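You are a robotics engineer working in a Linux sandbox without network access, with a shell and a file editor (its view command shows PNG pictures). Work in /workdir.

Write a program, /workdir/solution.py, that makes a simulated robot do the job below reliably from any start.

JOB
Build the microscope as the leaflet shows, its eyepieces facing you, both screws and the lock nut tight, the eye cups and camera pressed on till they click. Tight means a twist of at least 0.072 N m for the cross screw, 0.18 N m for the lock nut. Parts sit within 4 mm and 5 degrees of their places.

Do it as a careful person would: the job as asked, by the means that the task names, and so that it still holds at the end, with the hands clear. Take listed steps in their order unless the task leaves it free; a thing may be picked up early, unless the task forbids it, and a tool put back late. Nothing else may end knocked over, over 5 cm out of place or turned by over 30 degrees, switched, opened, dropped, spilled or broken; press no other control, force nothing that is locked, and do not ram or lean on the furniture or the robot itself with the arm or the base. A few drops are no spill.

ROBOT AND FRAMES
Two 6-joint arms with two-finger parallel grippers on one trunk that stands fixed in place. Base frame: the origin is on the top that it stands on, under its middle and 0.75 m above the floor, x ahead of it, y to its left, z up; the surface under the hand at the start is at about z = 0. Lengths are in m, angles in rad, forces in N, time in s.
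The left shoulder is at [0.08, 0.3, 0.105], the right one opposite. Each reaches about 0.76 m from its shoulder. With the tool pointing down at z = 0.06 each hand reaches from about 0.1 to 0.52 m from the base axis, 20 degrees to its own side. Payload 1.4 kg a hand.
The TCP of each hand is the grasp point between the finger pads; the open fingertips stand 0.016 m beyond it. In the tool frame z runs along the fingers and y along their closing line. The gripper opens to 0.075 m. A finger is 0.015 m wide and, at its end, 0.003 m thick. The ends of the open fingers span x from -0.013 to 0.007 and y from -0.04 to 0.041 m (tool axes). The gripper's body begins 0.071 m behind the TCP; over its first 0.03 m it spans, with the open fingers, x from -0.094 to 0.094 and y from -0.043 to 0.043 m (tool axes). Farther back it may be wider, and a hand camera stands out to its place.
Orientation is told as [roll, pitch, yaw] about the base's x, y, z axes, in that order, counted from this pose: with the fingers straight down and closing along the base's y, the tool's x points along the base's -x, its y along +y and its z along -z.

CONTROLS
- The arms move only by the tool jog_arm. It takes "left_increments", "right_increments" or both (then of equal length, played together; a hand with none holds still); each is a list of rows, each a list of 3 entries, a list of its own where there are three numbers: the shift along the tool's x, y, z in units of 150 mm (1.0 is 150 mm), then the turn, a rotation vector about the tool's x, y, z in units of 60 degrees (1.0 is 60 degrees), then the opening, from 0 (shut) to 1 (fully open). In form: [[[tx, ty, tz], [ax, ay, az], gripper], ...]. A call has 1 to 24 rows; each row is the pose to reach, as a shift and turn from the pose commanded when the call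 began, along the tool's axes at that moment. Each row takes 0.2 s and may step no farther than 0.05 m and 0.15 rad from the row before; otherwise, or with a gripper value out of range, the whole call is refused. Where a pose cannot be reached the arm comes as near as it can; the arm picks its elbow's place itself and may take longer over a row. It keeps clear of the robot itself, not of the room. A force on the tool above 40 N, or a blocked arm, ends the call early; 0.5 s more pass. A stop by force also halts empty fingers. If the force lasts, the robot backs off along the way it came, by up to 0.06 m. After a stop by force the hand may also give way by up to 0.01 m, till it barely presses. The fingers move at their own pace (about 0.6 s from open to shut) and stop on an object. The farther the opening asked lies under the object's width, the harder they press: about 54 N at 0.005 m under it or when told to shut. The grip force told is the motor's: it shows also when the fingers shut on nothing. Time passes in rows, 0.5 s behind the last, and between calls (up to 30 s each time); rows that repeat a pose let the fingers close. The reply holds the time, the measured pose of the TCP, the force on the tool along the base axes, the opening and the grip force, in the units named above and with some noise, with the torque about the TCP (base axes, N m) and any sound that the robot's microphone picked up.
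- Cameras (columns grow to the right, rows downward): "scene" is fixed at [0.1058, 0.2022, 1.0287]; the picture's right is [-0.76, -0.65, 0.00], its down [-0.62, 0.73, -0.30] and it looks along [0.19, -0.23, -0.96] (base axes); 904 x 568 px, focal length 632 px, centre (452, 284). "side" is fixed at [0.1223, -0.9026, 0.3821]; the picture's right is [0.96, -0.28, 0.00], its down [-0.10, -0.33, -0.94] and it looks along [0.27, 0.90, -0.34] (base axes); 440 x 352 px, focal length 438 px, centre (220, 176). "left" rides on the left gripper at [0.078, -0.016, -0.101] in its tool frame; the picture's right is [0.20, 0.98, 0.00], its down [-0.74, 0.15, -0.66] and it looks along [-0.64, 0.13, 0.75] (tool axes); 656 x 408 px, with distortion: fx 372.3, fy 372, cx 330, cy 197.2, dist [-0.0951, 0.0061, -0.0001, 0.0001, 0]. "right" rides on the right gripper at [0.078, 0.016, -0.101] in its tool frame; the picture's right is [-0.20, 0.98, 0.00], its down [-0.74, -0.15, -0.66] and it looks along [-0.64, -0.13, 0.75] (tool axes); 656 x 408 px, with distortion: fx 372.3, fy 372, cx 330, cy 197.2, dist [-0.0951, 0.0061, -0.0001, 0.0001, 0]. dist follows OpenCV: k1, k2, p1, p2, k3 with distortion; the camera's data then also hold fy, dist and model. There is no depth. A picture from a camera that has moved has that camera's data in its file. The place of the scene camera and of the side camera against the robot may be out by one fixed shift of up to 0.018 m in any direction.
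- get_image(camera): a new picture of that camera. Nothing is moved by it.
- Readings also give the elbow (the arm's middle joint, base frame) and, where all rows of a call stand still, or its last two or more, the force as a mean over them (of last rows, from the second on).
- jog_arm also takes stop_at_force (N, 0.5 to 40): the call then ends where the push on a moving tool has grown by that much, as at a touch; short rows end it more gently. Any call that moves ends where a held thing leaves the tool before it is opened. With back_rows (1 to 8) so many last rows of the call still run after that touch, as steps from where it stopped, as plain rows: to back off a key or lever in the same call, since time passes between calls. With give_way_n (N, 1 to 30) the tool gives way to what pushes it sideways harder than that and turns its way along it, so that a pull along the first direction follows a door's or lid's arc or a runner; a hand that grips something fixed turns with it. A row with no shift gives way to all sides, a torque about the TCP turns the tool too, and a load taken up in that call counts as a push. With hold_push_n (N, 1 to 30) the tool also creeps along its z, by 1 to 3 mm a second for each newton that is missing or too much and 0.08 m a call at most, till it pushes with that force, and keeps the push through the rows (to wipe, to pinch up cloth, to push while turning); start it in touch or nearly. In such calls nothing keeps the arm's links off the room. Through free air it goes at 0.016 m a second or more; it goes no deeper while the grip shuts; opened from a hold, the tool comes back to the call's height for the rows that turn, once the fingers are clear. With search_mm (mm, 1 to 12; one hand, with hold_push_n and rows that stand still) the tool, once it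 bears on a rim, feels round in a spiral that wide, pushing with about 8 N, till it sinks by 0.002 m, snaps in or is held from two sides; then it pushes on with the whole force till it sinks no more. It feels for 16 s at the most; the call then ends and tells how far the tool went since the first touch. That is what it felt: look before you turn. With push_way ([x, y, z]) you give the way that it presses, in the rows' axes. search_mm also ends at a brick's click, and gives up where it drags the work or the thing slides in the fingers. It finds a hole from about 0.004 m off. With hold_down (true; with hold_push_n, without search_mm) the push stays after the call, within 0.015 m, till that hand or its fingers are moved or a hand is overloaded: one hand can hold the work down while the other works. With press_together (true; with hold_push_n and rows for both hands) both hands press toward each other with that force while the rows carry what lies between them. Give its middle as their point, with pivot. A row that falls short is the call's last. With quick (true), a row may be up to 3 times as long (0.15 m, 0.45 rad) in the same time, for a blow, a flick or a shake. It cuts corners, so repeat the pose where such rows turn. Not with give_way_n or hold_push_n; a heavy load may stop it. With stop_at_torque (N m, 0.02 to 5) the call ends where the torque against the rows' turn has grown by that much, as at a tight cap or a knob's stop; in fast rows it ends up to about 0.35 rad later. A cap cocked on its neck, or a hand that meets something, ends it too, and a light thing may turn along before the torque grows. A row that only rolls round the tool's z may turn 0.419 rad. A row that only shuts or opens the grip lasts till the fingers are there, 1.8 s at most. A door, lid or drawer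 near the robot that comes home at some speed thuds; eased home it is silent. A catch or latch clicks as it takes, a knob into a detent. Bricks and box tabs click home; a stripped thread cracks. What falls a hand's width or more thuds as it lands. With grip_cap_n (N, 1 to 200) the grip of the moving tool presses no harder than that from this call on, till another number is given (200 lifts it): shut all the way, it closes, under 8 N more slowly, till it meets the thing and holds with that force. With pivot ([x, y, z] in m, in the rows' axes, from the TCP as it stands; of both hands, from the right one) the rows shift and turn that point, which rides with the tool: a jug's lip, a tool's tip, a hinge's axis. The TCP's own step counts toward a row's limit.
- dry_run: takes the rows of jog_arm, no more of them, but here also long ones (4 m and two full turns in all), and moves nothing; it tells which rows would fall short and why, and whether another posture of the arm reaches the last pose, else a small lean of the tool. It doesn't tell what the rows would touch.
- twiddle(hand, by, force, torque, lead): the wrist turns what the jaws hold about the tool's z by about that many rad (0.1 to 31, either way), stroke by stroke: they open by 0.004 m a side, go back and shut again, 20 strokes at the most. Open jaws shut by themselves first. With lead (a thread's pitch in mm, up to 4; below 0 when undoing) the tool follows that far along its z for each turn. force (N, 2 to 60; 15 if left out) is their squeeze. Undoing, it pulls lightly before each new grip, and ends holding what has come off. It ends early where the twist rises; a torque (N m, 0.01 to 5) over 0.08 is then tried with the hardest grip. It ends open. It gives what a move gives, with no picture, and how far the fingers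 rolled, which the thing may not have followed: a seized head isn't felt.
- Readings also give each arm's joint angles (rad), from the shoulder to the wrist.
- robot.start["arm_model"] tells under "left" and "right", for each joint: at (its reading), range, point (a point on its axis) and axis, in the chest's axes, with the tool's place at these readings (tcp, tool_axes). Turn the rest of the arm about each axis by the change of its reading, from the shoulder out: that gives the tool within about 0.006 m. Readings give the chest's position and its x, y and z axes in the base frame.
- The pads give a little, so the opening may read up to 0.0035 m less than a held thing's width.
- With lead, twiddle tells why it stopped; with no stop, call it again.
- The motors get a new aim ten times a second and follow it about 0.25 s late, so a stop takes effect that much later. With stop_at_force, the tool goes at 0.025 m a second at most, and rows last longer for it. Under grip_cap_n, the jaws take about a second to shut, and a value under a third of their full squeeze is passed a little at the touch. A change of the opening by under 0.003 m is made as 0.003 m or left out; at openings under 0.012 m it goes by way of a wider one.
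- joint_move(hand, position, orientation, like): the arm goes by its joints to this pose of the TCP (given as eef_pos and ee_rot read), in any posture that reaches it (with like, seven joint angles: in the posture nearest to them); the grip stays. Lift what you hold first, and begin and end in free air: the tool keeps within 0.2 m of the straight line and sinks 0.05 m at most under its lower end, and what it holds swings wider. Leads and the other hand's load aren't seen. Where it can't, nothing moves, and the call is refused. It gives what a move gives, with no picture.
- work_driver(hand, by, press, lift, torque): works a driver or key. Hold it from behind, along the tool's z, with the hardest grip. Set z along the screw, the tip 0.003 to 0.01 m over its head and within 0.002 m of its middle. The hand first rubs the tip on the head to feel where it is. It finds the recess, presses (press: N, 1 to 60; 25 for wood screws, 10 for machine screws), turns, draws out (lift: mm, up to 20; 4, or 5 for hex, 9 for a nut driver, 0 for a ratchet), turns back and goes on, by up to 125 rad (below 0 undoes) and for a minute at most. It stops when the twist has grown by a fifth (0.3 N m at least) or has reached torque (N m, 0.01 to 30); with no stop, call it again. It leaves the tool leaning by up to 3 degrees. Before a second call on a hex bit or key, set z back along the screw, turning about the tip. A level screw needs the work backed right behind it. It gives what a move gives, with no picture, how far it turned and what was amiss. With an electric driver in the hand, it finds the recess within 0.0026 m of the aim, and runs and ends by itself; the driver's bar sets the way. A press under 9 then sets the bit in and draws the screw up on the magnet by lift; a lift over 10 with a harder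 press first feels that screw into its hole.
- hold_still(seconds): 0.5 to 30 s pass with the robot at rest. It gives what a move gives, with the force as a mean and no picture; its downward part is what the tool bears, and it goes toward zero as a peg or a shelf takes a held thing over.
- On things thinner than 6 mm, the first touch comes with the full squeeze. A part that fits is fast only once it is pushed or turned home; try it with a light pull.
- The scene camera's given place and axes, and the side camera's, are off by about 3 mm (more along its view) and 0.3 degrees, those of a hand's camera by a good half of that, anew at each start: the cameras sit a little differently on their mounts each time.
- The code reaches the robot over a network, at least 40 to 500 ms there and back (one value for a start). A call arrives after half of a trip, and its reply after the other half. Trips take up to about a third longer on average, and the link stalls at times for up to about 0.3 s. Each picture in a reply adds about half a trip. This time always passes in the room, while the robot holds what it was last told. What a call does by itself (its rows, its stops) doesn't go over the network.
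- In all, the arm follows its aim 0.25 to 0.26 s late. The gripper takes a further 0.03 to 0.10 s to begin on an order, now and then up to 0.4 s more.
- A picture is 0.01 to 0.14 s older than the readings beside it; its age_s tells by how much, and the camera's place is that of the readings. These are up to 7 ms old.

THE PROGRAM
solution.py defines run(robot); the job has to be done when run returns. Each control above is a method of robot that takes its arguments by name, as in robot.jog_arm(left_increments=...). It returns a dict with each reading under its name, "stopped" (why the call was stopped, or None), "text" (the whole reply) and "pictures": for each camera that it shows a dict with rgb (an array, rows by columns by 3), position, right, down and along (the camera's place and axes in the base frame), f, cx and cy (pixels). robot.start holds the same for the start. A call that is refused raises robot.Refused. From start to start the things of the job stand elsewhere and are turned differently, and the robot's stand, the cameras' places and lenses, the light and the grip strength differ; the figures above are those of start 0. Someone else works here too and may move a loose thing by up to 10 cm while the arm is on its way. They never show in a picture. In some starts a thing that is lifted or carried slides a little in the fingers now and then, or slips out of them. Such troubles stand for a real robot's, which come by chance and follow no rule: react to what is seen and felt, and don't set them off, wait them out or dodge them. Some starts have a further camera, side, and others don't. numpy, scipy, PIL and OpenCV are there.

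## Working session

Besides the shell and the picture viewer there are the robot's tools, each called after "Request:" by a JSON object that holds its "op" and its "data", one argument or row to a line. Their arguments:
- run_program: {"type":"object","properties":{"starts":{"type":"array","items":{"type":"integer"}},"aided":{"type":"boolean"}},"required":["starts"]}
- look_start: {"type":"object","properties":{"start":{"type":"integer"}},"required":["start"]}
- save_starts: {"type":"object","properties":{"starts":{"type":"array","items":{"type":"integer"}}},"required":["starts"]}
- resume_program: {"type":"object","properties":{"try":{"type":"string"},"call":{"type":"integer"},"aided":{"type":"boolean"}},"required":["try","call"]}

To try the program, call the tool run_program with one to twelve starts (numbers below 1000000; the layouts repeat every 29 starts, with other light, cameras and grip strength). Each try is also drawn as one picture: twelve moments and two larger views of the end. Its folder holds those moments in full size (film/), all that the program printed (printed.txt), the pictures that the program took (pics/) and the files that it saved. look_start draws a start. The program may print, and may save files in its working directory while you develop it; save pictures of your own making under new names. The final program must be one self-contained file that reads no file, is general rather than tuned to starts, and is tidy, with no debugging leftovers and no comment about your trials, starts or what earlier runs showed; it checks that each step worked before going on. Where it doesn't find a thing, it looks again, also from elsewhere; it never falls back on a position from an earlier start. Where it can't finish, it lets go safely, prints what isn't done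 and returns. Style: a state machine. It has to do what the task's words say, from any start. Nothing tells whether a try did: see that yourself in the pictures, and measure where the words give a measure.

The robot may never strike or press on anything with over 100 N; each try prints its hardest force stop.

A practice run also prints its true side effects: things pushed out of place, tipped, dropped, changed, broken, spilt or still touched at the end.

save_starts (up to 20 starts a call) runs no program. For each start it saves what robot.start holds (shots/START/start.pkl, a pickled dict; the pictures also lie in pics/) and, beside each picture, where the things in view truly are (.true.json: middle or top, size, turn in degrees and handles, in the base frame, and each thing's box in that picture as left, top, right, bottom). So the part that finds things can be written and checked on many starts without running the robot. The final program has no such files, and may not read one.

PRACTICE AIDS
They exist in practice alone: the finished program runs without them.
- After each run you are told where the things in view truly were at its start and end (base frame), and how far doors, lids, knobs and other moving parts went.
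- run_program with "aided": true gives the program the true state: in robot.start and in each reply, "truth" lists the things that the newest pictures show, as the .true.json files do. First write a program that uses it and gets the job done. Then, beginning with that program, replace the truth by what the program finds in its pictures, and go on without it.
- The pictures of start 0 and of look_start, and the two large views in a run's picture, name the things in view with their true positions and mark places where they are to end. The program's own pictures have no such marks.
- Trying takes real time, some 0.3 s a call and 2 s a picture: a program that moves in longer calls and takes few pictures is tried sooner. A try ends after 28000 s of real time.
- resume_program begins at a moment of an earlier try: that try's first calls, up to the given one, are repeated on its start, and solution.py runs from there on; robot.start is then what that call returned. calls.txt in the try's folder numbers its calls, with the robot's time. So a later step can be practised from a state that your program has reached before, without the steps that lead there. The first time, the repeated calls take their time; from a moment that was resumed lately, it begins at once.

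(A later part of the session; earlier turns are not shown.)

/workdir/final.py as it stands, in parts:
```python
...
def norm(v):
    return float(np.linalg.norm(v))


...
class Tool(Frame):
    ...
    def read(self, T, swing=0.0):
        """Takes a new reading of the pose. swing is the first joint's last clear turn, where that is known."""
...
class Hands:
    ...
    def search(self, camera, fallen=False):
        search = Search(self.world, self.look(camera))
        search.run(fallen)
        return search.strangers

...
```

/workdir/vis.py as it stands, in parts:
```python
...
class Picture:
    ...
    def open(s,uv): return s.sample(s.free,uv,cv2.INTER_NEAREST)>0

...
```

```bash
cd /workdir && for s in 29 14 51 19; do echo == $s; grep -nE "errand (left|right) screw|stroke|tight|turn|accept" runs/066_start$s/log.txt | cut -c1-150 | head -50; done
```

```text
== 29
139:67 == checkpoint stage disc next=accept t=160 cpu=23
181:116 == checkpoint left clip next=accept t=238 cpu=34
208:158 == checkpoint right clip next=accept t=297 cpu=38
267:250 == checkpoint column next=accept t=442 cpu=48
271:250 errand left screw screw False r c0.5 l83.5 w9 h28 z21 r c0.5 l83.5 w9 h59 z21 [0.145 -0.075]
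286:267 errand left screw screw True r c1.1 l39 w9 h30 z25 r c2.6 l39 w9 h-44^ z25 b1.4 [0.384 -0.0259]
312:310 == checkpoint left screw next=turn t=527 cpu=61
316:327   stroke 5 0.0077 [-8.4 4.4 0.7] [-0.24 0.06 0.07] [0.6 0.2 2.1|-0.1 0.3 0.5]
317:329   stroke 4.804 0.0077 [2.6 -0.8 1.2] [-0.04 0.16 0.06] [-0.3 0.0 1.9|-0.3 0.0 0.3]
318:331   stroke 4.609 0.0077 [-7.8 3.5 -0.5] [0.13 0.07 0.05] [1.3 0.6 1.5|0.1 0.3 0.2]
319:333   stroke 4.413 0.0077 [-8.8 4.1 0.1] [-0.16 0.01 0.07] [1.9 0.5 1.5|0.4 0.3 0.4]
320:335   stroke 4.218 0.0077 [-9.6 4 0.7] [-0.25 -0.02 0.04] [0.3 0.5 2.0|0.4 0.0 0.3]
321:337   stroke 4.022 0.0077 [-7 2.1 0.1] [0.04 0.11 0.08] [0.9 0.3 1.7|0.1 0.0 0.4]
322:339   stroke 3.827 0.0077 [-9 5.7 0] [-0.3 0.16 0.07] [0.5 0.1 2.1|0.2 0.1 0.4]
323:341   stroke 3.631 0.0077 [4.2 -0.7 -0.2] [-0.36 0.05 0.02] [-0.2 0.9 1.6|0.4 -0.1 0.2]
324:343   stroke 3.436 0.0077 [-9 4.7 -0.1] [-0.34 0.07 0.06] [0.4 0.3 2.1|0.2 0.1 0.7]
325:345   stroke 3.24 0.0077 [-9.6 5 0.1] [-0.31 0.01 0.06] [0.2 0.4 2.1|0.4 0.2 0.3]
327:347   stroke 3.044 0.0077 [5.4 -2.8 1.4] [0.07 0.06 0.02] [-0.1 0.4 1.9|-0.4 -0.0 -0.5]
329:349   stroke 3.044 0.0077 [6.6 -2 1.8] [-0.09 -0.06 0] [-0.8 0.7 2.7|-0.5 -0.3 -0.6]
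337:370   stroke 2.798 0.0077 [7.1 -2 3.2] [0.01 -0.02 -0.02] [-1.2 0.5 2.7|-1.4 -0.4 -0.8]
338:372   stroke 2.798 0.0077 [-3.9 1.6 -0.1] [-0.25 0.11 0.1] [-1.2 0.3 3.2|0.1 -0.5 0.3]
339:374   stroke 2.603 0.0077 [-7.5 2.4 0.1] [-0.15 0.13 0.06] [-0.7 -0.2 2.6|-0.3 -0.5 0.4]
341:376   stroke 2.407 0.0077 [6.8 -2.6 2.1] [0.03 0.06 -0.05] [-1.3 0.4 2.5|-0.9 -0.4 0.1]
343:378   stroke 2.407 0.0077 [6.3 -0.5 3.6] [0.01 0.01 -0.02] [-1.0 0.4 2.3|-2.6 -0.1 -2.1]
353:407 == checkpoint left screw next=accept t=803 cpu=67
357:407 errand right screw zoom barrel False r c0.3 l33 w58 h15 z82 r c0.8 l33 w58 h-15 z82 [0.61 -0.365]
370:431 errand right screw screw False r c0.8 l95 w9 h45^ z19 r c0.6 l95 w9 h-60^ z19 [0.145 -0.12]
385:452 errand right screw screw True r c0.9 l45 w9 h120 z23 r c2.1 l45 w9 h121^ z23 b1.1 [0.386 -0.0897]
411:491 == checkpoint right screw next=turn t=935 cpu=83
416:505   stroke 5 0.0077 [4.1 -3.2 3.6] [0.06 0.06 0.06] [0.3 0.4 -0.4|-0.5 -0.1 -0.0]
417:507   stroke 4.941 0.0073 [4.9 -5.4 4.9] [0.07 0.05 0.05] [-1.8 1.0 0.5|-0.4 -0.6 -0.1]
418:509   stroke 4.883 0.0075 [6.3 -1.3 3.7] [0.05 0.11 0.05] [-0.6 1.0 0.5|-0.3 -0.5 -0.1]
419:511   stroke 4.824 0.0077 [3.8 -2 3.3] [-0.02 -0.01 0.03] [-0.4 0.5 0.4|-0.5 -0.3 0.1]
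420:513   stroke 4.765 0.0075 [5.4 -2.6 2.4] [0.02 0 0.1] [-0.8 0.6 0.4|-0.6 -0.2 -0.1]
421:515   stroke 4.707 0.0077 [4.3 -1.5 1.4] [-0.06 0.03 0.05] [-1.7 0.8 0.9|-0.5 -0.5 -0.2]
422:517   stroke 4.648 0.0077 [5.5 -0.2 0.6] [-0.04 0.04 0.02] [-0.4 0.6 1.1|-0.4 -0.4 -0.4]
423:519   stroke 4.589 0.0077 [4.1 -1 3.2] [-0.03 -0.02 0.03] [-0.6 1.1 0.1|-0.5 -0.8 -0.2]
424:521   stroke 4.531 0.0075 [5.7 -1.6 4.2] [-0.11 -0.01 0.03] [-0.4 0.3 -0.7|-0.3 -0.3 -0.3]
425:523   stroke 4.472 0.0077 [5.8 -1.1 0.5] [0.02 0.02 0.08] [-0.6 0.4 0.6|-0.2 -0.4 -0.5]
426:525   stroke 4.413 0.0075 [4.5 -2.3 3] [0.01 0 0.03] [-0.3 0.8 0.1|-0.3 -0.5 0.2]
427:527   stroke 4.355 0.0075 [4.7 -2.5 4.4] [0.04 -0.01 -0.02] [-0.5 0.7 -0.6|-0.6 -0.2 -0.1]
428:529   stroke 4.296 0.0075 [5 -2.4 0.8] [0.02 -0.04 0.03] [-0.3 0.2 -0.5|-0.4 -0.1 -0.1]
429:531   stroke 4.237 0.0075 [6.2 -0.1 2.4] [-0.11 -0.03 0.01] [-2.2 0.3 0.7|-0.5 -0.5 -0.4]
430:533   stroke 4.179 0.0077 [5.6 -1.5 1.6] [0.02 -0.02 0.03] [-0.9 0.6 0.3|-0.5 -0.5 -0.3]
431:535   stroke 4.12 0.0075 [4.4 -3.3 3.8] [0.07 0 0.05] [-0.0 0.4 -0.4|-0.5 -0.1 -0.1]
432:537   stroke 4.061 0.0075 [4.7 -2.4 2] [0 -0.03 0.03] [-0.3 0.5 0.3|-0.3 -0.4 -0.1]
433:539   stroke 4.003 0.0077 [6.5 -1.6 -0.1] [0.08 0.15 0.06] [-0.8 0.7 0.4|-0.2 -0.4 -0.5]
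434:541   stroke 3.944 0.0077 [6.3 -2.1 1.9] [0.06 0.08 0.07] [-1.3 0.8 0.3|-0.3 -0.5 -0.3]
435:543   stroke 3.885 0.0075 [5.1 -1.3 2.4] [0.03 0.02 0.07] [-0.3 0.7 0.4|-0.3 -0.6 -0.6]
436:545   stroke 3.827 0.0075 [4.1 -1.7 2.3] [0.01 0.01 0.06] [-0.3 0.2 -1.4|-0.4 0.0 -0.1]
== 14
135:64 == checkpoint stage disc next=accept t=130 cpu=26
159:92 == checkpoint left clip next=accept t=170 cpu=32
206:156 == checkpoint right clip next=accept t=265 cpu=45
261:231 == checkpoint column next=accept t=380 cpu=61
265:231 errand left screw screw True l c1.1 l45 w9 h-90 z23 l c2.7 l45 w9 h-118^ z23 b1.4 [0.383 -0.041]
288:276 == checkpoint left screw next=turn t=448 cpu=69
292:289   stroke 5 0.0077 [-8.5 4.5 0.7] [-0.02 -0.08 0.03] [0.2 -0.1 2.5|0.1 0.2 -0.0]
293:291   stroke 4.795 0.0077 [-2.6 1.7 -0.2] [-0.11 0.08 0.06] [0.3 -0.0 2.5|0.2 0.5 -0.1]
294:293   stroke 4.589 0.0077 [-7 3.5 0.6] [-0.22 0.08 0.04] [-0.7 -0.3 2.9|0.0 0.1 0.1]
295:295   stroke 4.384 0.0077 [-8.5 3.2 0.1] [-0.04 0.06 0.05] [-0.1 -0.2 2.1|-0.1 0.4 0.1]
296:297   stroke 4.179 0.0077 [-8 5 0.1] [-0.28 0.03 0.04] [-0.6 0.1 1.9|0.5 0.2 0.1]
297:299   stroke 3.973 0.0077 [-7.5 3.1 0.4] [-0.14 0.04 0.04] [-0.3 -0.2 1.7|-0.0 0.4 -0.2]
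298:301   stroke 3.768 0.0077 [-8.2 4.1 0] [-0.22 0.07 0.03] [-0.4 -0.3 2.0|0.2 0.5 -0.0]
299:303   stroke 3.563 0.0077 [-6.7 3.5 0.4] [-0.14 0.06 0.05] [0.1 -0.4 1.6|0.2 0.5 -0.1]
300:305   stroke 3.357 0.0077 [-7.1 3.8 -0.8] [-0.4 0.16 0.05] [-0.9 -0.2 2.2|0.1 0.5 -0.1]
301:307   stroke 3.152 0.0077 [-7.6 3.1 -0.7] [-0.07 0.06 0.02] [-0.8 -0.3 1.9|0.2 0.4 0.1]
302:309   stroke 2.947 0.0077 [8.8 -2.6 1.9] [-0.02 0.01 0.02] [-1.7 0.1 1.8|0.1 0.1 0.2]
303:311   stroke 2.741 0.0077 [-8 3.5 0.9] [-0.03 -0.04 0.03] [-1.5 -0.3 1.8|-0.0 0.2 0.2]
304:313   stroke 2.536 0.0077 [-4.1 3.2 -0.8] [-0.4 0.11 0.05] [-2.1 -0.0 2.2|0.0 0.2 -0.0]
305:315   stroke 2.331 0.0077 [-8.6 3.5 -1.1] [-0.26 0.05 0.07] [-2.1 -0.5 2.1|0.1 0.1 0.2]
306:317   stroke 2.125 0.0077 [-8.3 3.9 -0.5] [-0.28 0 0.05] [-2.3 -0.3 2.2|0.0 0.1 0.4]
307:319   stroke 1.92 0.0077 [-6.9 3.4 -0.4] [-0.12 0.08 0.06] [-1.4 -0.5 1.4|0.1 0.2 0.3]
308:321   stroke 1.715 0.0077 [-7 2.6 -0.4] [-0.13 0.03 0.01] [-2.1 -0.4 1.6|-0.2 0.1 0.2]
309:323   stroke 1.509 0.0077 [-9 5 0.4] [-0.35 -0.03 0.07] [-2.3 -0.1 1.7|-0.0 -0.0 0.2]
310:325   stroke 1.304 0.0074 [-7.5 3.3 0] [-0.09 0.01 0.06] [-1.9 -0.4 1.4|-0.1 0.1 0.4]
311:327   stroke 1.099 0.0077 [-8.6 5.1 -0.9] [-0.13 -0.09 0.04] [-2.3 -0.7 1.2|-0.1 -0.0 0.3]
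312:329   stroke 0.8933 0.0077 [-1 -0.2 -0.8] [-0.13 0.02 0.05] [-2.7 -0.5 0.9|-0.2 -0.1 0.3]
313:331   stroke 0.688 0.0074 [-5.9 3.9 -0.4] [-0.29 0.11 0.11] [-3.1 -0.4 1.9|0.0 -0.5 0.4]
314:333   stroke 0.4827 0.0077 [-7.2 3.5 0.5] [-0.03 0.06 0.06] [-3.2 -0.8 1.9|-0.5 -0.4 0.3]
315:335   stroke 0.2773 0.0077 [-6.8 4.6 1.3] [-0.33 0.09 0.08] [-2.9 -0.3 1.2|-0.2 -0.3 0.3]
317:337   stroke 0.072 0.0077 [6.5 -2.9 2.4] [0.11 0.06 0] [-3.2 0.1 0.6|-1.4 -0.4 -0.5]
319:339   stroke 0.072 0.0077 [5.2 -1.2 3] [0.11 0.01 -0.03] [-2.4 -2.5 -0.0|-10.8 -0.1 -8.5]
327:366 == checkpoint left screw next=accept t=720 cpu=73
331:366 errand right screw screw False r c0.6 l83.5 w9 h-13 z15 r c0.7 l83.5 w9 h46 z15 [0.115 0.105]
346:386 errand right screw screw True r c0.8 l51 w9 h150^ z23 r c3.2 l51 w9 h47 z23 b1.3 [0.386 -0.105]
373:424 == checkpoint right screw next=turn t=806 cpu=85
378:431   stroke 5 0.0077 [-2.7 -1.3 0.9] [0.17 0.01 -0.01] [0.0 -0.3 -0.2|-1.0 -0.8 -0.3]
380:433   stroke 5 0.0074 [-1.6 -1.2 -0.4] [0.34 -0.28 0.03] [-0.7 0.3 -1.2|-0.9 -0.5 0.1]
386:445   stroke 4.256 0.0077 [-3.6 -0.2 0.5] [0.08 -0.07 -0.03] [-0.4 -1.7 1.5|-7.1 -0.4 -6.3]
388:447   stroke 4.256 0.0077 [-3.2 0.3 0.3] [0 -0.01 -0.03] [-1.2 -0.6 0.2|-4.5 -0.6 -3.4]
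394:458   stroke 3.985 0.0077 [-3.2 -1.5 0.2] [0.24 -0.19 -0.01] [-0.1 -1.2 1.4|-5.9 -0.3 -5.5]
396:460   stroke 3.985 0.0077 [-1.9 -1.9 0.2] [0.24 -0.23 -0.02] [-0.4 -0.6 -0.6|-2.1 -0.4 -1.4]
402:473   stroke 3.782 0.0074 [-1.7 -0.4 0.2] [0.11 -0.12 0.02] [-1.4 -1.6 0.8|-6.2 -0.5 -5.1]
404:475   stroke 3.782 0.0077 [-2.2 0 0.8] [0.04 -0.08 -0.04] [-1.4 -0.8 -1.0|-4.4 -0.2 -3.2]
410:486   stroke 3.541 0.0077 [-4.1 0 0.1] [0.03 -0.05 -0.05] [0.0 -1.5 1.0|-5.4 -0.6 -4.4]
412:488   stroke 3.541 0.0077 [-3.7 -1.2 0.1] [0.2 -0.24 -0.02] [-0.7 -0.5 -0.3|-3.8 -0.1 -2.9]
418:500   stroke 3.227 0.0077 [-3 -0.9 0.7] [0.25 -0.24 0.02] [-1.8 -1.0 1.0|-5.6 -0.6 -4.8]
420:502   stroke 3.227 0.0074 [-3.3 -0.4 -0.7] [-0.05 -0.07 -0.02] [-1.0 -0.9 -1.1|-4.0 -0.4 -2.7]
427:516   stroke 3.086 0.0077 [-0.5 -0.4 -0.1] [0.28 -0.11 0.03] [-0.1 -1.9 1.3|-5.9 -0.3 -4.9]
429:518   stroke 3.086 0.0077 [-1.9 -1.6 0.2] [0.19 -0.16 0.03] [-0.0 -0.9 -0.3|-3.5 -0.1 -2.5]
== 51
145:93 == checkpoint stage disc next=accept t=151 cpu=22
169:127 == checkpoint left clip next=accept t=192 cpu=27
195:162 == checkpoint right clip next=accept t=228 cpu=31
253:235 == checkpoint column next=accept t=344 cpu=45
257:235 errand left screw screw False r c0.6 l72 w9 h118^ z18 r c0.8 l72 w9 h-30^ z18 [0.285 -0.22]
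275:255 errand left screw screw True r c0.9 l39 w9 h-30 z25 r c2.8 l39 w9 h-35^ z25 b1.6 [0.442 -0.0286]
299:299 == checkpoint left screw next=turn t=437 cpu=59
303:313   stroke 5 0.0077 [-2.3 1.3 -0.4] [-0.04 0.03 0.02] [1.2 0.1 2.3|0.2 0.5 0.1]
304:315   stroke 4.804 0.0077 [-9 3.4 -0.3] [-0.02 0.1 0] [2.1 0.0 2.7|0.2 0.8 -0.2]
305:317   stroke 4.609 0.0078 [-9.1 3.7 -0.2] [0.02 0.05 0.04] [1.3 0.0 2.4|0.0 0.6 0.0]
306:319   stroke 4.413 0.0077 [-4.9 1.3 1] [-0.19 0.06 0.01] [0.8 0.4 2.0|0.4 0.7 0.2]
307:321   stroke 4.218 0.0077 [-7.4 2.9 -0.5] [-0.09 -0.03 0.08] [2.0 0.4 1.6|0.4 0.9 0.1]
308:323   stroke 4.022 0.0077 [-8.8 3.7 0.5] [-0.09 0 0.05] [1.2 0.6 1.3|0.1 0.7 0.0]
309:325   stroke 3.827 0.0077 [-0.5 0.6 0.6] [0.01 0.07 0.02] [1.1 0.2 1.3|0.2 0.9 0.1]
310:327   stroke 3.631 0.0077 [-9.8 3.6 0.4] [-0.13 0.04 0.06] [0.5 0.3 1.7|0.3 0.7 0.1]
311:329   stroke 3.436 0.0077 [-10.1 2.7 0.4] [-0.09 0.06 0.07] [0.3 0.2 1.6|-0.0 0.4 0.1]
312:331   stroke 3.24 0.0077 [-9.3 2 -0.1] [-0.11 -0.08 0.05] [0.3 -0.0 2.3|0.2 0.5 0.2]
313:333   stroke 3.044 0.0078 [-9 3.3 -0.4] [0.05 0.03 0.03] [0.8 0.1 1.4|0.3 0.9 0.1]
314:335   stroke 2.849 0.0077 [-10.1 3 0.4] [-0.07 -0.03 0.06] [-0.1 0.2 1.7|0.2 0.4 0.2]
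315:337   stroke 2.653 0.0077 [-9.5 4.3 0.1] [-0.19 -0.03 0.06] [-0.1 0.0 1.5|0.3 0.9 0.1]
316:339   stroke 2.458 0.0077 [-9 4.3 0.1] [-0.06 0.03 -0.01] [0.3 0.1 1.3|0.2 0.2 0.2]
317:341   stroke 2.262 0.0077 [-7.4 3.3 0.2] [0.08 -0.03 0.05] [-0.3 0.4 1.4|0.3 0.3 0.4]
318:343   stroke 2.067 0.0077 [-10.6 2.8 -0.5] [-0.1 0.01 0.03] [-0.2 -0.0 1.6|-0.0 0.4 0.1]
319:345   stroke 1.871 0.0077 [-7 3.1 -0.3] [-0.04 -0.05 0.03] [-0.4 0.3 1.2|0.3 0.4 0.3]
320:347   stroke 1.676 0.0077 [2.5 -0.7 0.5] [-0.03 -0.07 -0.01] [-1.1 0.5 0.9|0.3 0.3 0.5]
321:349   stroke 1.48 0.0077 [-7.7 2.9 -0.1] [0.01 0.04 0.04] [-0.8 -0.2 1.2|0.1 0.4 0.3]
322:351   stroke 1.284 0.0077 [-10.6 5.3 -1.4] [0 -0.09 0.05] [-0.4 -0.2 1.1|-0.1 0.4 0.5]
323:353   stroke 1.089 0.0077 [-8.4 1.9 1.2] [-0.19 -0.01 0.05] [-1.2 -0.3 1.0|0.3 0.3 0.6]
324:355   stroke 0.8933 0.0077 [-7.5 3.3 0.5] [0 0.02 0.07] [-0.5 -0.2 0.5|0.2 0.3 0.5]
325:357   stroke 0.6978 0.0077 [-8.3 2.6 -0.7] [-0.03 -0.02 -0.01] [-1.3 -0.1 1.0|0.1 0.1 0.5]
326:359   stroke 0.5022 0.0077 [7.9 -2.7 3.7] [0.13 0 0.04] [-1.8 -0.0 0.3|-0.2 0.1 0.5]
327:361   stroke 0.3067 0.0077 [-9.1 2.4 -0.3] [0.06 -0.08 0.02] [-1.2 -0.2 0.4|-0.1 0.1 0.3]
328:363   stroke 0.1111 0.0077 [-9.4 2.5 -0.3] [0.07 -0.06 0.03] [-1.0 -0.3 0.2|-0.2 0.1 0.4]
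329:365   stroke 0 0.0075 [-0.8 0 0.8] [0.08 0.03 0.02] [-1.2 -0.2 -0.5|-0.2 0.1 0.5]
331:367   stroke 0 0.0077 [3.7 -0.8 1.5] [0.09 0.05 -0.04] [-3.3 -6.5 2.1|-36.5 -0.2 -29.1]
333:369   stroke 0 0.0075 [1.9 -1.3 1.4] [0.12 0.04 -0.07] [-5.5 -9.4 4.0|-59.6 0.1 -48.1]
341:393 == checkpoint left screw next=accept t=747 cpu=63
345:393 errand right screw zoom barrel False r c0.3 l27 w58 h15 z83 r c0.4 l27 w58 h-15 z83 [0.335 -0.355]
358:414 errand right screw screw False r c0.8 l83.5 w9 h-104 z21 r c0.5 l83.5 w9 h0 z21 [0.44 -0.225]
372:430 errand right screw screw True r c0.6 l45 w9 h0 z23 r c2.4 l45 w9 h85^ z23 b1.4 [0.453 -0.0917]
393:456 == checkpoint right screw next=turn t=844 cpu=77
398:465   stroke 5 0.0077 [1.2 -1.5 3.2] [0.08 0.11 0.11] [-0.3 -0.1 0.4|-0.0 -0.4 0.1]
399:467   stroke 4.844 0.0077 [0 -1.4 4.6] [-0.04 0.13 0.1] [1.0 -0.3 0.3|-0.3 -0.3 0.1]
400:469   stroke 4.687 0.0077 [-2.4 -4.7 5] [-0.03 0.12 0.13] [1.2 -0.6 0.1|-0.4 -0.3 0.3]
401:471   stroke 4.531 0.0077 [3 1.2 0.8] [-0.04 0.14 0.08] [0.1 -0.8 -0.5|-0.4 -0.1 -0.0]
402:473   stroke 4.374 0.0077 [2.5 -0.7 0.8] [-0.07 0.08 0.05] [0.8 -0.7 -0.2|-0.2 -0.3 0.2]
403:475   stroke 4.218 0.0077 [-0.5 -2.1 1.2] [0.01 -0.04 0.06] [0.9 -0.4 -0.2|-0.4 0.2 0.3]
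404:477   stroke 4.061 0.0077 [2.2 -0.8 3] [-0.02 0.14 0.09] [1.2 -0.3 -0.3|-0.1 -0.1 0.2]
405:479   stroke 3.905 0.0077 [0.4 -0.7 2.7] [-0.02 0.16 0.1] [1.3 -0.5 -0.4|-0.7 -0.0 0.2]
406:481   stroke 3.748 0.0077 [3.9 0.3 1.9] [-0.05 0.16 0.12] [1.6 -0.6 0.1|-0.3 -0.1 -0.2]
== 19
133:56 == checkpoint stage disc next=accept t=103 cpu=20
158:82 == checkpoint left clip next=accept t=140 cpu=26
182:110 == checkpoint right clip next=accept t=182 cpu=29
281:251 == checkpoint column next=accept t=432 cpu=46
285:251 errand left screw screw False r c2.7 l57 w19 h-36 z11 r c3.0 l57 w19 h-122 z11 [0.425 -0.695]
297:263 errand left screw screw False r c2.7 l51 w19 h-39 z11 r c2.7 l51 w19 h-92 z11 [0.425 -0.695]
312:284 errand left screw screw True r c0.8 l39 w9 h0 z25 r c2.9 l39 w9 h-103^ z25 b1.6 [0.436 -0.461]
334:317 == checkpoint left screw next=turn t=551 cpu=59
337:327   stroke 5 0.0077 [-6.6 -0.4 -0.5] [0 0.01 0.01] [-0.2 -0.3 2.5|0.1 -0.1 -0.1]
338:329   stroke 4.844 0.0077 [-8.1 -0.6 0.4] [-0.13 -0.01 0.05] [0.3 0.0 2.4|0.2 -0.1 -0.2]
339:331   stroke 4.687 0.0077 [-7.5 1.6 1.2] [-0.1 -0.06 0.02] [0.4 -0.0 2.5|0.2 0.3 -0.3]
340:333   stroke 4.531 0.0077 [-7.4 0.8 -0.4] [-0.09 -0.03 0.03] [0.3 -0.2 2.1|0.1 0.0 -0.0]
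341:335   stroke 4.374 0.0077 [5.9 0.8 0.7] [0.09 -0.02 -0.01] [-0.2 0.2 1.3|0.4 0.4 -0.1]
342:337   stroke 4.218 0.0077 [-8.6 -0.5 0.8] [-0.08 -0.06 0.04] [-0.4 -0.1 1.8|0.5 -0.1 -0.1]
343:339   stroke 4.061 0.0077 [-6.6 -0.3 -0.1] [0 0 0.02] [-0.7 -0.5 2.2|-0.1 0.2 -0.2]
344:341   stroke 3.905 0.0077 [-8.1 -0.5 0.2] [-0.04 -0.09 0.02] [-0.4 -0.2 1.9|0.2 -0.1 -0.1]
345:343   stroke 3.748 0.0077 [-7.4 -1 -0.3] [0.01 -0.06 0.07] [-0.2 -0.2 1.8|0.2 -0.1 0.0]
346:345   stroke 3.592 0.0077 [-7.6 0 0.1] [0.03 -0.07 0.03] [-0.0 -0.1 1.2|0.2 -0.0 -0.0]
347:347   stroke 3.436 0.0077 [-7.1 0.6 -0.3] [-0.04 -0.03 0.08] [-0.4 -0.3 1.8|-0.0 0.0 -0.2]
348:349   stroke 3.279 0.0077 [-7.7 -1.7 0.9] [-0.02 -0.01 0.05] [-0.2 -0.0 1.6|0.1 -0.0 -0.1]
349:351   stroke 3.123 0.0077 [-6.5 1.4 -0.5] [-0.03 -0.05 0.08] [-0.9 0.0 2.2|0.0 0.0 -0.0]
350:353   stroke 2.966 0.0077 [-7.6 -0.4 -0.6] [-0.03 -0.06 0.01] [-0.2 -0.0 1.4|0.4 -0.1 0.0]
351:355   stroke 2.81 0.0077 [-8.4 -0.6 0.9] [0 -0.04 0.05] [-0.8 0.1 2.1|0.3 0.0 0.2]
352:357   stroke 2.653 0.0077 [-8.3 -0.4 1.2] [-0.13 -0.09 0.07] [-0.8 -0.0 1.7|0.4 0.3 -0.0]
353:359   stroke 2.497 0.0077 [-6.5 0.2 -0.1] [-0.01 -0.04 0.05] [-1.0 -0.2 1.9|-0.1 0.0 -0.0]
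354:361   stroke 2.34 0.0077 [-8.5 -0.1 0.1] [-0.11 -0.06 0.07] [-0.9 -0.2 1.3|0.1 -0.1 0.0]
355:363   stroke 2.184 0.0077 [-7.7 -0.8 -0.4] [-0.01 0.01 0.07] [-0.8 0.1 1.2|0.3 -0.0 0.1]
356:365   stroke 2.028 0.0077 [-7.9 -0.4 -0.1] [-0.04 -0.04 0.04] [-1.3 -0.2 1.8|0.0 0.0 -0.0]
357:367   stroke 1.871 0.0077 [-7 -0.2 -0.1] [-0.09 0.05 0.05] [-1.8 0.0 1.8|0.1 -0.1 0.1]
358:369   stroke 1.715 0.0077 [-6.9 0.1 0.1] [-0.08 -0.07 0.05] [-1.4 -0.3 1.2|0.1 -0.1 0.0]
359:371   stroke 1.558 0.0077 [-5.1 0 -0.1] [0 0.07 0.03] [-1.1 -0.2 1.1|0.2 -0.3 0.0]
360:373   stroke 1.402 0.0077 [-7.3 0 0] [-0.06 -0.06 0.04] [-1.8 -0.3 1.5|0.0 -0.4 -0.1]
361:375   stroke 1.245 0.0077 [-8.1 -0.2 0.3] [-0.03 -0.04 0.06] [-1.9 -0.3 0.9|0.0 -0.4 -0.1]
362:377   stroke 1.089 0.0077 [-7 0.1 1] [-0.02 -0.04 0.06] [-1.7 -0.1 0.7|-0.1 -0.4 -0.1]
363:379   stroke 0.9324 0.0077 [-7.4 -0.2 -0.1] [-0.03 -0.05 0.06] [-2.1 -0.4 1.6|-0.1 -0.1 -0.1]
364:381   stroke 0.776 0.0077 [-8.5 0.6 0.5] [-0.19 -0.06 0] [-2.4 -0.3 1.1|-0.0 -0.4 0.0]
365:383   stroke 0.6196 0.0077 [-3 0 1.8] [0.11 0.08 0.02] [-2.0 -0.3 1.0|-0.1 -0.4 -0.1]
366:385   stroke 0.4631 0.0077 [3 -1.1 0.2] [-0.08 0.03 0.02] [-2.6 -0.4 0.9|-0.0 -0.4 0.0]
367:387   stroke 0.3067 0.0077 [-5.6 -0.8 -0.1] [-0.12 -0.02 0] [-2.6 -0.2 1.0|-0.1 -0.4 -0.1]
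368:389   stroke 0.1502 0.0077 [-5.5 0.5 0.6] [-0.13 -0.03 0.07] [-2.6 -0.3 0.7|-0.2 -0.5 -0.2]
369:391   stroke 0 0.0077 [-2.6 -1.2 0.6] [-0.06 0.01 0.08] [-2.7 -0.3 0.6|-0.2 -0.6 0.1]
370:393   stroke 0 0.0074 [-7.4 -0.5 -0.7] [-0.14 -0.03 0.05] [-2.9 -0.6 1.3|-0.3 -0.6 0.4]
371:395   stroke 0 0.0074 [-6.5 -0.5 0.4] [-0.04 -0.03 0.07] [-2.9 -0.7 1.0|-0.6 -0.9 0.2]
373:397   stroke 0 0.0074 [3.1 1 1.2] [-0.06 0.06 -0.08] [-4.3 -4.7 2.1|-32.0 -0.6 -25.4]
375:399   stroke 0 0.0074 [3.4 1.8 2.5] [0.01 0.11 -0.08] [-4.5 -9.0 2.4|-45.1 -0.2 -36.9]
383:417 == checkpoint left screw next=accept t=845 cpu=62
387:417 errand right screw zoom barrel False r c0.3 l39 w58 h-75 z82 r c0.4 l39 w58 h-45 z82 [0.425 -0.735]
401:439 errand right screw screw False r c2.8 l0 w19 h-89 z11 r c2.8 l0 w19 h-37 z11 [0.29 -0.64]
478:465 errand right screw screw False r c2.9 l27 w19 h-80 z11 r c2.9 l27 w19 h74 z11 [0.255 -0.645]
515:483 errand right screw screw False r c2.6 l45 w19 h-23 z11 r c2.6 l45 w19 h-144 z11 [0.215 -0.375]
```

```bash
cd /workdir && cat t49.py && cat dev.py && grep -n "Thread\|thread" src/c_parts.py
```

```text
import re,glob,sys,collections
S=collections.defaultdict(list)
for f in sorted(sum((glob.glob(f'runs/{int(r):03d}_start*/log.txt') for r in sys.argv[1].split(',')),[])):
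    tag=f[6:8]+'_'+f.split('start')[1].split('/')[0]; last=None
    for l in open(f):
        p=l.split()
        if len(p)>2 and p[1]=='result': last=l
        m=re.search(r'checkpoint (.*) next=(accept|turn|press)',l)
        if m and last:
            v=[float(x) for x in re.findall(r'-?[\d.]+',last.split('[')[1])]
            S[m[1]].append('%s:%.1f/%.1f/%.1f'%(tag[3:],(v[0]**2+v[1]**2)**.5,v[2],(v[3]**2+v[4]**2)**.5)); last=None
for k,v in S.items(): print(k,' '.join(v))
# dev harness: call counting, checkpoints, overlays, truth
import sys,os,pickle,json,time,io
sys.path[:0]=['/workdir','/workdir/src']
import importlib
MODS=sorted(f[:-3] for f in os.listdir('/workdir/src') if f.endswith('.py'))
top=importlib.import_module(MODS[-1]); globals().update({k:v for k,v in vars(top).items() if not k.startswith('__')})
import dv
from t6 import KN,truth_pose,things_of,LEAF,desc
import resource
def fmt(x):
    if isinstance(x,np.ndarray):
        if x.shape==(6,): return '[%s|%s]'%(' '.join('%.1f'%(v*1e3) for v in x[:3]),' '.join('%.1f'%(v/DEG) for v in x[3:]))
        return '['+' '.join('%.3g'%v for v in x.ravel())+']'
    return '%.4g'%x if isinstance(x,float) else str(x)
class Rob:
    def __init__(s,robot): s.r,s.n,s.start,s.Refused,s.t,s.truth=robot,0,robot.start,robot.Refused,0,None; s.log=open('log.txt','w')
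    def __getattr__(s,k):
        def f(**kw):
            s.n+=1; r=getattr(s.r,k)(**kw); s.t=r.get('time_s',s.t)
            if 'truth' in r: s.truth=things_of(r['truth'])
            ex=[l for l in r.get('text','').split('\n') if not l.startswith(('time_s','left_','right_','chest','stops so far')) and 'joints allow' not in l and (k!='get_image' or 'heard' in l or 'snap' in l)]
            if ex: s.note('   !',' / '.join(ex)[:400])
            return r
        return f
    def note(s,*a): print(s.n,*map(fmt,a),file=s.log,flush=True)
R=[None]
def _note(*a): R[0].note(*a) if R[0] else print(*map(fmt,a))
for m in MODS:
    if hasattr(sys.modules[m],'note'): sys.modules[m].note=_note; sys.modules[m].desc=desc
note=_note
NAMED={}
for k,v in list(globals().items()):
    if isinstance(v,Kind):
        NAMED[k]=v; NAMED[k+'.s']=v.shape
        for i,g in enumerate(v.grips): NAMED[f'{k}.g{i}']=g
for i,st in enumerate(STEPS): NAMED[f'st{i}']=st
IDS={id(v):k for k,v in NAMED.items()}
class Pk(pickle.Pickler):
    def persistent_id(s,o): return 'robot' if isinstance(o,Rob) else 'blanks' if type(o) is dict and isinstance(o.get('right'),Picture) else IDS.get(id(o))
class Up(pickle.Unpickler):
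    def persistent_load(s,k): return R[0] if k=='robot' else World.blanks if k=='blanks' else NAMED[k]
World.blanks={h:Picture(pickle.load(open('/workdir/shots/1/start.pkl','rb'))['pictures'][h]) for h in HANDS}
def save(obj,tag):
    os.makedirs('ck',exist_ok=True); Pk(open(f'ck/{R[0].n}.pkl','wb')).dump(obj); note('== checkpoint',tag,'t=%.0f cpu=%.0f'%(R[0].t,time.process_time()))
def restore(path):
    if R[0] is not None: R[0].n=int(os.path.basename(path)[:-4])
    return Up(open(path,'rb')).load()
import zlib
_view,_follow=World.view,World.follow
def view(w,data,name):
    if R[0] is not None:
        f=io.BytesIO(); d=dict(data); d['rgb']=cv2.imencode('.png',np.asarray(d['rgb']))[1]; Pk(f).dump((w,d,name)); os.makedirs('o',exist_ok=True)
        open(f'o/{R[0].n or name}.z','wb').write(zlib.compress(f.getvalue(),1))
    return _view(w,data,name)
def brief(v): return ' '.join(f'{t.kind.name.split()[-1][:5]}:{v.amount[t]:.0f}/{q:.2f}' for t,q in v.quality.items())
def follow(w,v,*a,**k):
    _follow(w,v,*a,**k)
    if R[0] is not None: note('  look',brief(v))
    return v
World.view,World.follow=view,follow
def rundir(r):
    import glob; r=str(r); return glob.glob(f'/workdir/runs/{int(r.split("_")[0]):03d}_start{r.split("_")[1] if "_" in r else "*"}')[0]
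def replay(r,n):
    while str(n).isdigit() and int(n)>0 and not os.path.exists(f'{rundir(r)}/o/{n}.z'): n=int(n)-1
    w,d,name=Up(io.BytesIO(zlib.decompress(open(f'{rundir(r)}/o/{n}.z','rb').read()))).load(); d['rgb']=cv2.imdecode(d['rgb'],1)
    return w,d,name
def start(robot):
    R[0]=Rob(robot); return R[0]
def from_truth(w,truth):
    for t in truth:
        k=KN.get(t['name'])
        if k is None: continue
        T=truth_pose(t,k)
        if any(x.kind is k and norm(apply(x.T,k.shape.centre)-apply(T,k.shape.centre))<0.012 for x in w.known()): continue
        x=next((x for x in w.things if x.kind is k and not x.known),None)
        if x: x.put(T,1.5*MM,1.5 if k.folds or k is SCREW else .1)
import o_job,traceback
o_job.desc=desc
UPTO=[99]
def _ck(job):
    job.trouble=job.__dict__.get('trouble')
    save(job,'%s next=%s'%(job.step and job.step.name,job.state and job.state.__name__))
    if len(job.built)-1>=UPTO[0] or R[0].n>3000: job.state=None
o_job.checkpoint=_ck
def go(robot,resume=None,upto=99,fix=None):
    rob=start(robot); UPTO[0]=upto
    try:
        job=restore(f'/workdir/runs/{resume[0]}/ck/{resume[1]}.pkl') if resume else Job(rob)
        if fix: job=fix(job,rob) or job
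        job.run()
    except Exception: note(traceback.format_exc())
Lost.__reduce__=lambda s:(Lost,(s.thing,))
Arm.holding=0.0
World.clicked=False
Thing.rise=UP*HOVER
Thing.play=np.zeros((6,6))
Tool.slack=0.0
World.refused=[]
World.rng=np.random.default_rng(0)
if os.getcwd()=='/workdir' and os.path.exists('v/a.png'): os.remove('v/a.png')
class RR: Refused=KeyError
134:class Thread:
135:    """A thread's travel and pitch, the twist that shows it is tight, the squeeze, and the fingertips' height on its head."""
146:    def __init__(self, name, kind, carrier, seat, depth, short=0.0, thread=None, clicks=False, spins=False, tilt=0.0):
148:        self.depth, self.short, self.thread, self.clicks, self.spins = depth * MM, short * MM, thread, clicks, spins
149:        self.highest = thread.travel + 4 * MM if thread else 3.5 * MM if clicks else 2.2 * MM
160:        thing.reset(carrier, self.seat @ shift(0, 0, self.thread.travel if self.thread else 0), doubt)
165:        return offset[2] < self.highest and norm(offset[:2]) < 3 * MM and norm(offset[3:5]) < (12 if self.thread else 4) * DEG
181:    Step("left screw", SCREW, "base", mm(-32, 60, 11), 15, 7.5, Thread(5, 0.8, 0.08, 55, -1.6)),
182:    Step("right screw", SCREW, "base", mm(32, 60, 11), 15, 7.5, Thread(5, 0.8, 0.08, 55, -1.6)),
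187:    Step("lock nut", NUT, "column", mm(0, 0, 168), 10.6, 9, Thread(9, 1.25, 0.2, 25, 4)),
```

```bash
cd /workdir && cat > t78.py <<'EOF'
# stroke statistics per threaded step
import re,glob,sys
import numpy as np
for f in sorted(sum((glob.glob(f'runs/{int(r):03d}_start*/log.txt') for r in sys.argv[1].split(',')),[])):
    tag=f[6:8]+'_'+f.split('start')[1].split('/')[0]; cur=None; L=open(f).read().split('\n')
    for i,l in enumerate(L):
        m=re.search(r'checkpoint (.*) next=(\w+)',l)
        if m and m[2]=='turn' and not cur: cur=m[1]; S=[]
        if cur and '  stroke' in l:
            h=float(l.split()[2]); v=[float(x) for x in l.split('[')[3].strip(']').replace('|',' ').split()]
            S.append((h,np.linalg.norm(v[3:]),'stopped' in L[i-1] and 'torque' in L[i-1]))
        if cur and m and m[2]=='accept':
            hs=[s[0] for s in S]; each=max([a-b for a,b in zip(hs,hs[1:])] or [0]); each=np.median([a-b for a,b in zip(hs,hs[1:]) if a-b>1e-3] or [0])
            pitch=1.25 if 'nut' in cur else .8; sw=each/1.1/pitch*360
            tot=sum(max(sw-s[1]*(s[2]),0) for s in S)/360*pitch
            print(tag,cur[:5],'swing %.0f n %d reck %.1f'%(sw,len(S),tot),'stops:',' '.join('%d:%.0f'%(k,s[1]) for k,s in enumerate(S) if s[2])[-70:]); cur=None
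EOF
python3 t78.py 65,66
```

```text
65_10 left  swing 28 n 82 reck 5.0 stops: 79:23 80:15 81:12
65_10 right swing 36 n 63 reck 4.9 stops: 61:20 62:22
65_10 lock  swing 116 n 21 reck 7.7 stops: 19:92 20:112
65_12 left  swing 52 n 45 reck 4.9 stops: 23:52 43:9 44:52
65_12 right swing 48 n 49 reck 5.0 stops: 47:33 48:46
65_12 lock  swing 116 n 21 reck 7.8 stops: 19:67 20:112
65_29 left  swing 84 n 637 reck 116.9 stops: 1 31:68 205:63 206:55 542:53 543:64 562:45 631:53 633:56 635:49 636:56
65_29 right swing 40 n 57 reck 4.9 stops: 55:24 56:38
65_29 lock  swing 116 n 21 reck 7.8 stops: 19:90 20:113
65_45 left  swing 68 n 34 reck 4.9 stops: 32:29 33:65
65_45 right swing 72 n 32 reck 4.9 stops: 0:2 2:1 30:18 31:60
65_45 lock  swing 116 n 21 reck 7.8 stops: 19:84 20:114
65_48 left  swing 68 n 34 reck 4.9 stops: 32:21 33:65
65_48 right swing 24 n 96 reck 5.1 stops: 94:22 95:21
65_48 lock  swing 116 n 21 reck 7.8 stops: 19:80 20:113
65_51 left  swing 80 n 29 reck 4.9 stops: 27:40 28:77
66_14 left  swing 84 n 26 reck 4.8 stops: 24:2 25:14
66_14 right swing 83 n 26 reck 4.5 stops:  12:8 13:4 14:4 15:3 16:4 17:3 18:5 19:4 20:6 21:5 22:4 23:4 24:8 25:6
66_14 lock  swing 116 n 21 reck 7.7 stops: 19:93 20:113
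66_15 left  swing 56 n 42 reck 4.9 stops: 39:33 40:47 41:47
66_15 right swing 24 n 96 reck 5.0 stops: 30:24 94:8 95:15
66_15 lock  swing 116 n 21 reck 7.8 stops: 19:81 20:113
66_19 left  swing 64 n 37 reck 5.0 stops: 35:41 36:58
66_19 right swing 28 n 80 reck 4.9 stops: 78:2 79:22
66_19 lock  swing 116 n 21 reck 7.8 stops: 19:78 20:113
66_24 left  swing 32 n 73 reck 5.1 stops: 71:17 72:23
66_24 right swing 40 n 57 reck 4.9 stops: 55:29 56:38
66_24 lock  swing 116 n 21 reck 7.8 stops: 19:74 20:109
66_29 left  swing 80 n 17 reck 3.0 stops: 10:1 11:1 12:2 15:1 16:3
66_29 right swing 24 n 96 reck 5.1 stops: 94:11 95:21
66_29 lock  swing 116 n 21 reck 7.8 stops: 19:88 20:112
66_34 left  swing 44 n 51 reck 4.9 stops: 49:7 50:39
66_34 right swing 44 n 54 reck 5.0 stops: 49:1 50:30 51:20 52:25 53:28
66_34 lock  swing 116 n 21 reck 7.8 stops: 19:79 20:106
66_45 left  swing 72 n 32 reck 4.9 stops: 30:32 31:69
66_45 right swing 72 n 32 reck 4.9 stops: 30:26 31:58
66_45 lock  swing 116 n 21 reck 7.8 stops: 19:82 20:111
66_51 left  swing 80 n 29 reck 4.9 stops: 27:47 28:77
66_51 right swing 64 n 37 reck 5.1 stops: 35:30 36:49
66_51 lock  swing 116 n 21 reck 7.7 stops: 19:91 20:114
```

```bash
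cd /workdir && sed -n 128,196p src/c_parts.py && grep -n "pitch" src/*.py | cut -c1-140
```

```text
POLE = Solid(BLACK, (0, 900), d=50)
STAND = Shape([Solid(BLACK, (0, 40), d=120), POLE], 50)
ARM_FOOT = Shape([Solid(BLACK, (0, 22), box=(80, 204)), Solid(BLACK, (0, 150), d=110)], 50)
FOOT_ZONE = Shape([Solid(BLACK, (0, 58), box=(66, 202)), Solid(BLACK, (0, 116), d=126)], 50)


class Thread:
    """A thread's travel and pitch, the twist that shows it is tight, the squeeze, and the fingertips' height on its head."""

    def __init__(self, travel, pitch, twist, squeeze, over):
        self.travel, self.pitch, self.twist, self.squeeze, self.over = travel * MM, pitch * MM, twist, squeeze, over * MM


class Step:
    """A part's place on another one, how deep it goes into or over it, and how far short the hand may let go.

    A part that spins is free to turn in its seat. One with a tilt goes in edge first."""

    def __init__(self, name, kind, carrier, seat, depth, short=0.0, thread=None, clicks=False, spins=False, tilt=0.0):
        self.name, self.kind, self.carrier, self.seat, self.tilt = name, kind, carrier, seat, tilt * DEG
        self.depth, self.short, self.thread, self.clicks, self.spins = depth * MM, short * MM, thread, clicks, spins
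        self.highest = thread.travel + 4 * MM if thread else 3.5 * MM if clicks else 2.2 * MM
        self.play = spread(0.25 * MM, np.array([0.3, 0.3, 4 if spins else 0.7 if kind.folds else 0.1]))

    def offset(self, thing):
        """How far a thing on the carrier is off its place."""
        return min((twist(inv(self.seat @ turn) @ thing.local) for turn in self.kind.turns), key=lambda x: abs(x[5]))

    def place(self, thing, carrier):
        """Takes a part to lie about as it does when it is let go in its seat."""
        A = adjoint(pose(thing.shape.centre))
        doubt = A @ spread(1.5 * MM, np.array([2, 2, 3 if self.kind.folds else 0.1])) @ A.T
        thing.reset(carrier, self.seat @ shift(0, 0, self.thread.travel if self.thread else 0), doubt)
        thing.known, thing.play = True, self.play

    def is_home(self, thing):
        offset = self.offset(thing)
        return offset[2] < self.highest and norm(offset[:2]) < 3 * MM and norm(offset[3:5]) < (12 if self.thread else 4) * DEG

    def seat_in_belief(self, thing):
        """Takes a part to sit as it should. One that spins keeps the heading that was seen."""
        heading, doubt = 0.0, self.play.copy()
        if self.spins:
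            heading, doubt[5, 5] = self.offset(thing)[5], thing.doubt(thing.parent)[5, 5]
        thing.reset(thing.parent, self.seat @ rz(heading), doubt)


SWING = math.atan2(24, 46)
STEPS = [
    Step("stage disc", DISC, "base", mm(0, -30, 18), 3, 2.3, tilt=4),
    Step("left clip", CLIP, "base", mm(-46, -6, 18) @ rz(-SWING), 11, spins=True),
    Step("right clip", CLIP, "base", mm(46, -6, 18) @ rz(math.pi + SWING), 11, spins=True),
    Step("column", COLUMN, "base", mm(0, 60, 18), 3),
    Step("left screw", SCREW, "base", mm(-32, 60, 11), 15, 7.5, Thread(5, 0.8, 0.08, 55, -1.6)),
    Step("right screw", SCREW, "base", mm(32, 60, 11), 15, 7.5, Thread(5, 0.8, 0.08, 55, -1.6)),
    Step("long spacer", LONG, "column", mm(0, 0, 8), 157.5),
    Step("ring lamp", LAMP, "column", mm(0, 0, 78), 87.5),
    Step("short spacer", SHORT, "column", mm(0, 0, 98), 67.5),
    Step("focus arm", FOCUS, "column", mm(0, 0, 118), 47.5),
    Step("lock nut", NUT, "column", mm(0, 0, 168), 10.6, 9, Thread(9, 1.25, 0.2, 25, 4)),
    Step("zoom barrel", BARREL, "focus arm", mm(0, -90, -28), 44),
    Step("binocular head", HEAD, "zoom barrel", mm(0, 0, 91.7), 10, spins=True),
    Step("left eyepiece", EYEPIECE, "binocular head", OCULAR @ mm(-31, 0, -20), 20),
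    Step("right eyepiece", EYEPIECE, "binocular head", OCULAR @ mm(31, 0, -20), 20),
    Step("left eye cup", CUP, "binocular head", OCULAR @ mm(-31, 0, 16), 8, clicks=True),
    Step("right eye cup", CUP, "binocular head", OCULAR @ mm(31, 0, 16), 8, clicks=True),
    Step("camera tube", TUBE, "binocular head", mm(0, 14.5, 37.8), 10),
    Step("camera", CAMERA, "binocular head", mm(0, 14.5, 71.5), 7.5, clicks=True, spins=True),
]
src/c_parts.py:135:    """A thread's travel and pitch, the twist that shows it is tight, the squeeze, and the fingertips' height on its head
src/c_parts.py:137:    def __init__(self, travel, pitch, twist, squeeze, over):
src/c_parts.py:138:        self.travel, self.pitch, self.twist, self.squeeze, self.over = travel * MM, pitch * MM, twist, squeeze, over * MM
src/e_kin.py:3:# The arms' kinematics. Joints: azimuth, shoulder, elbow, wrist pitch, wrist yaw, roll.
src/e_kin.py:53:    pitch = wrap(math.atan2(local[0, 2], local[2, 2]) - 2.5) + 2.5
src/e_kin.py:54:    r, h = math.hypot(x, y) - SHOULDER_OFFSET - WRIST * math.sin(pitch), z - WRIST * math.cos(pitch)
src/e_kin.py:60:    rolled = rx(yaw) @ ry(-pitch) @ local
src/e_kin.py:62:    return np.array([azimuth, shoulder, elbow, pitch - shoulder - elbow, yaw, math.atan2(rolled[1, 0], rolled[0, 0])])
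src/e_kin.py:71:    roll, pitch, yaw = reply[hand + "_ee_rot"]
src/e_kin.py:72:    return pose(reply[hand + "_eef_pos"]) @ rz(yaw) @ ry(pitch) @ rx(roll) @ DOWN
src/m_turn.py:107:        each, results = 1.1 * swing.size / (2 * math.pi) * self.thread.pitch, []
```

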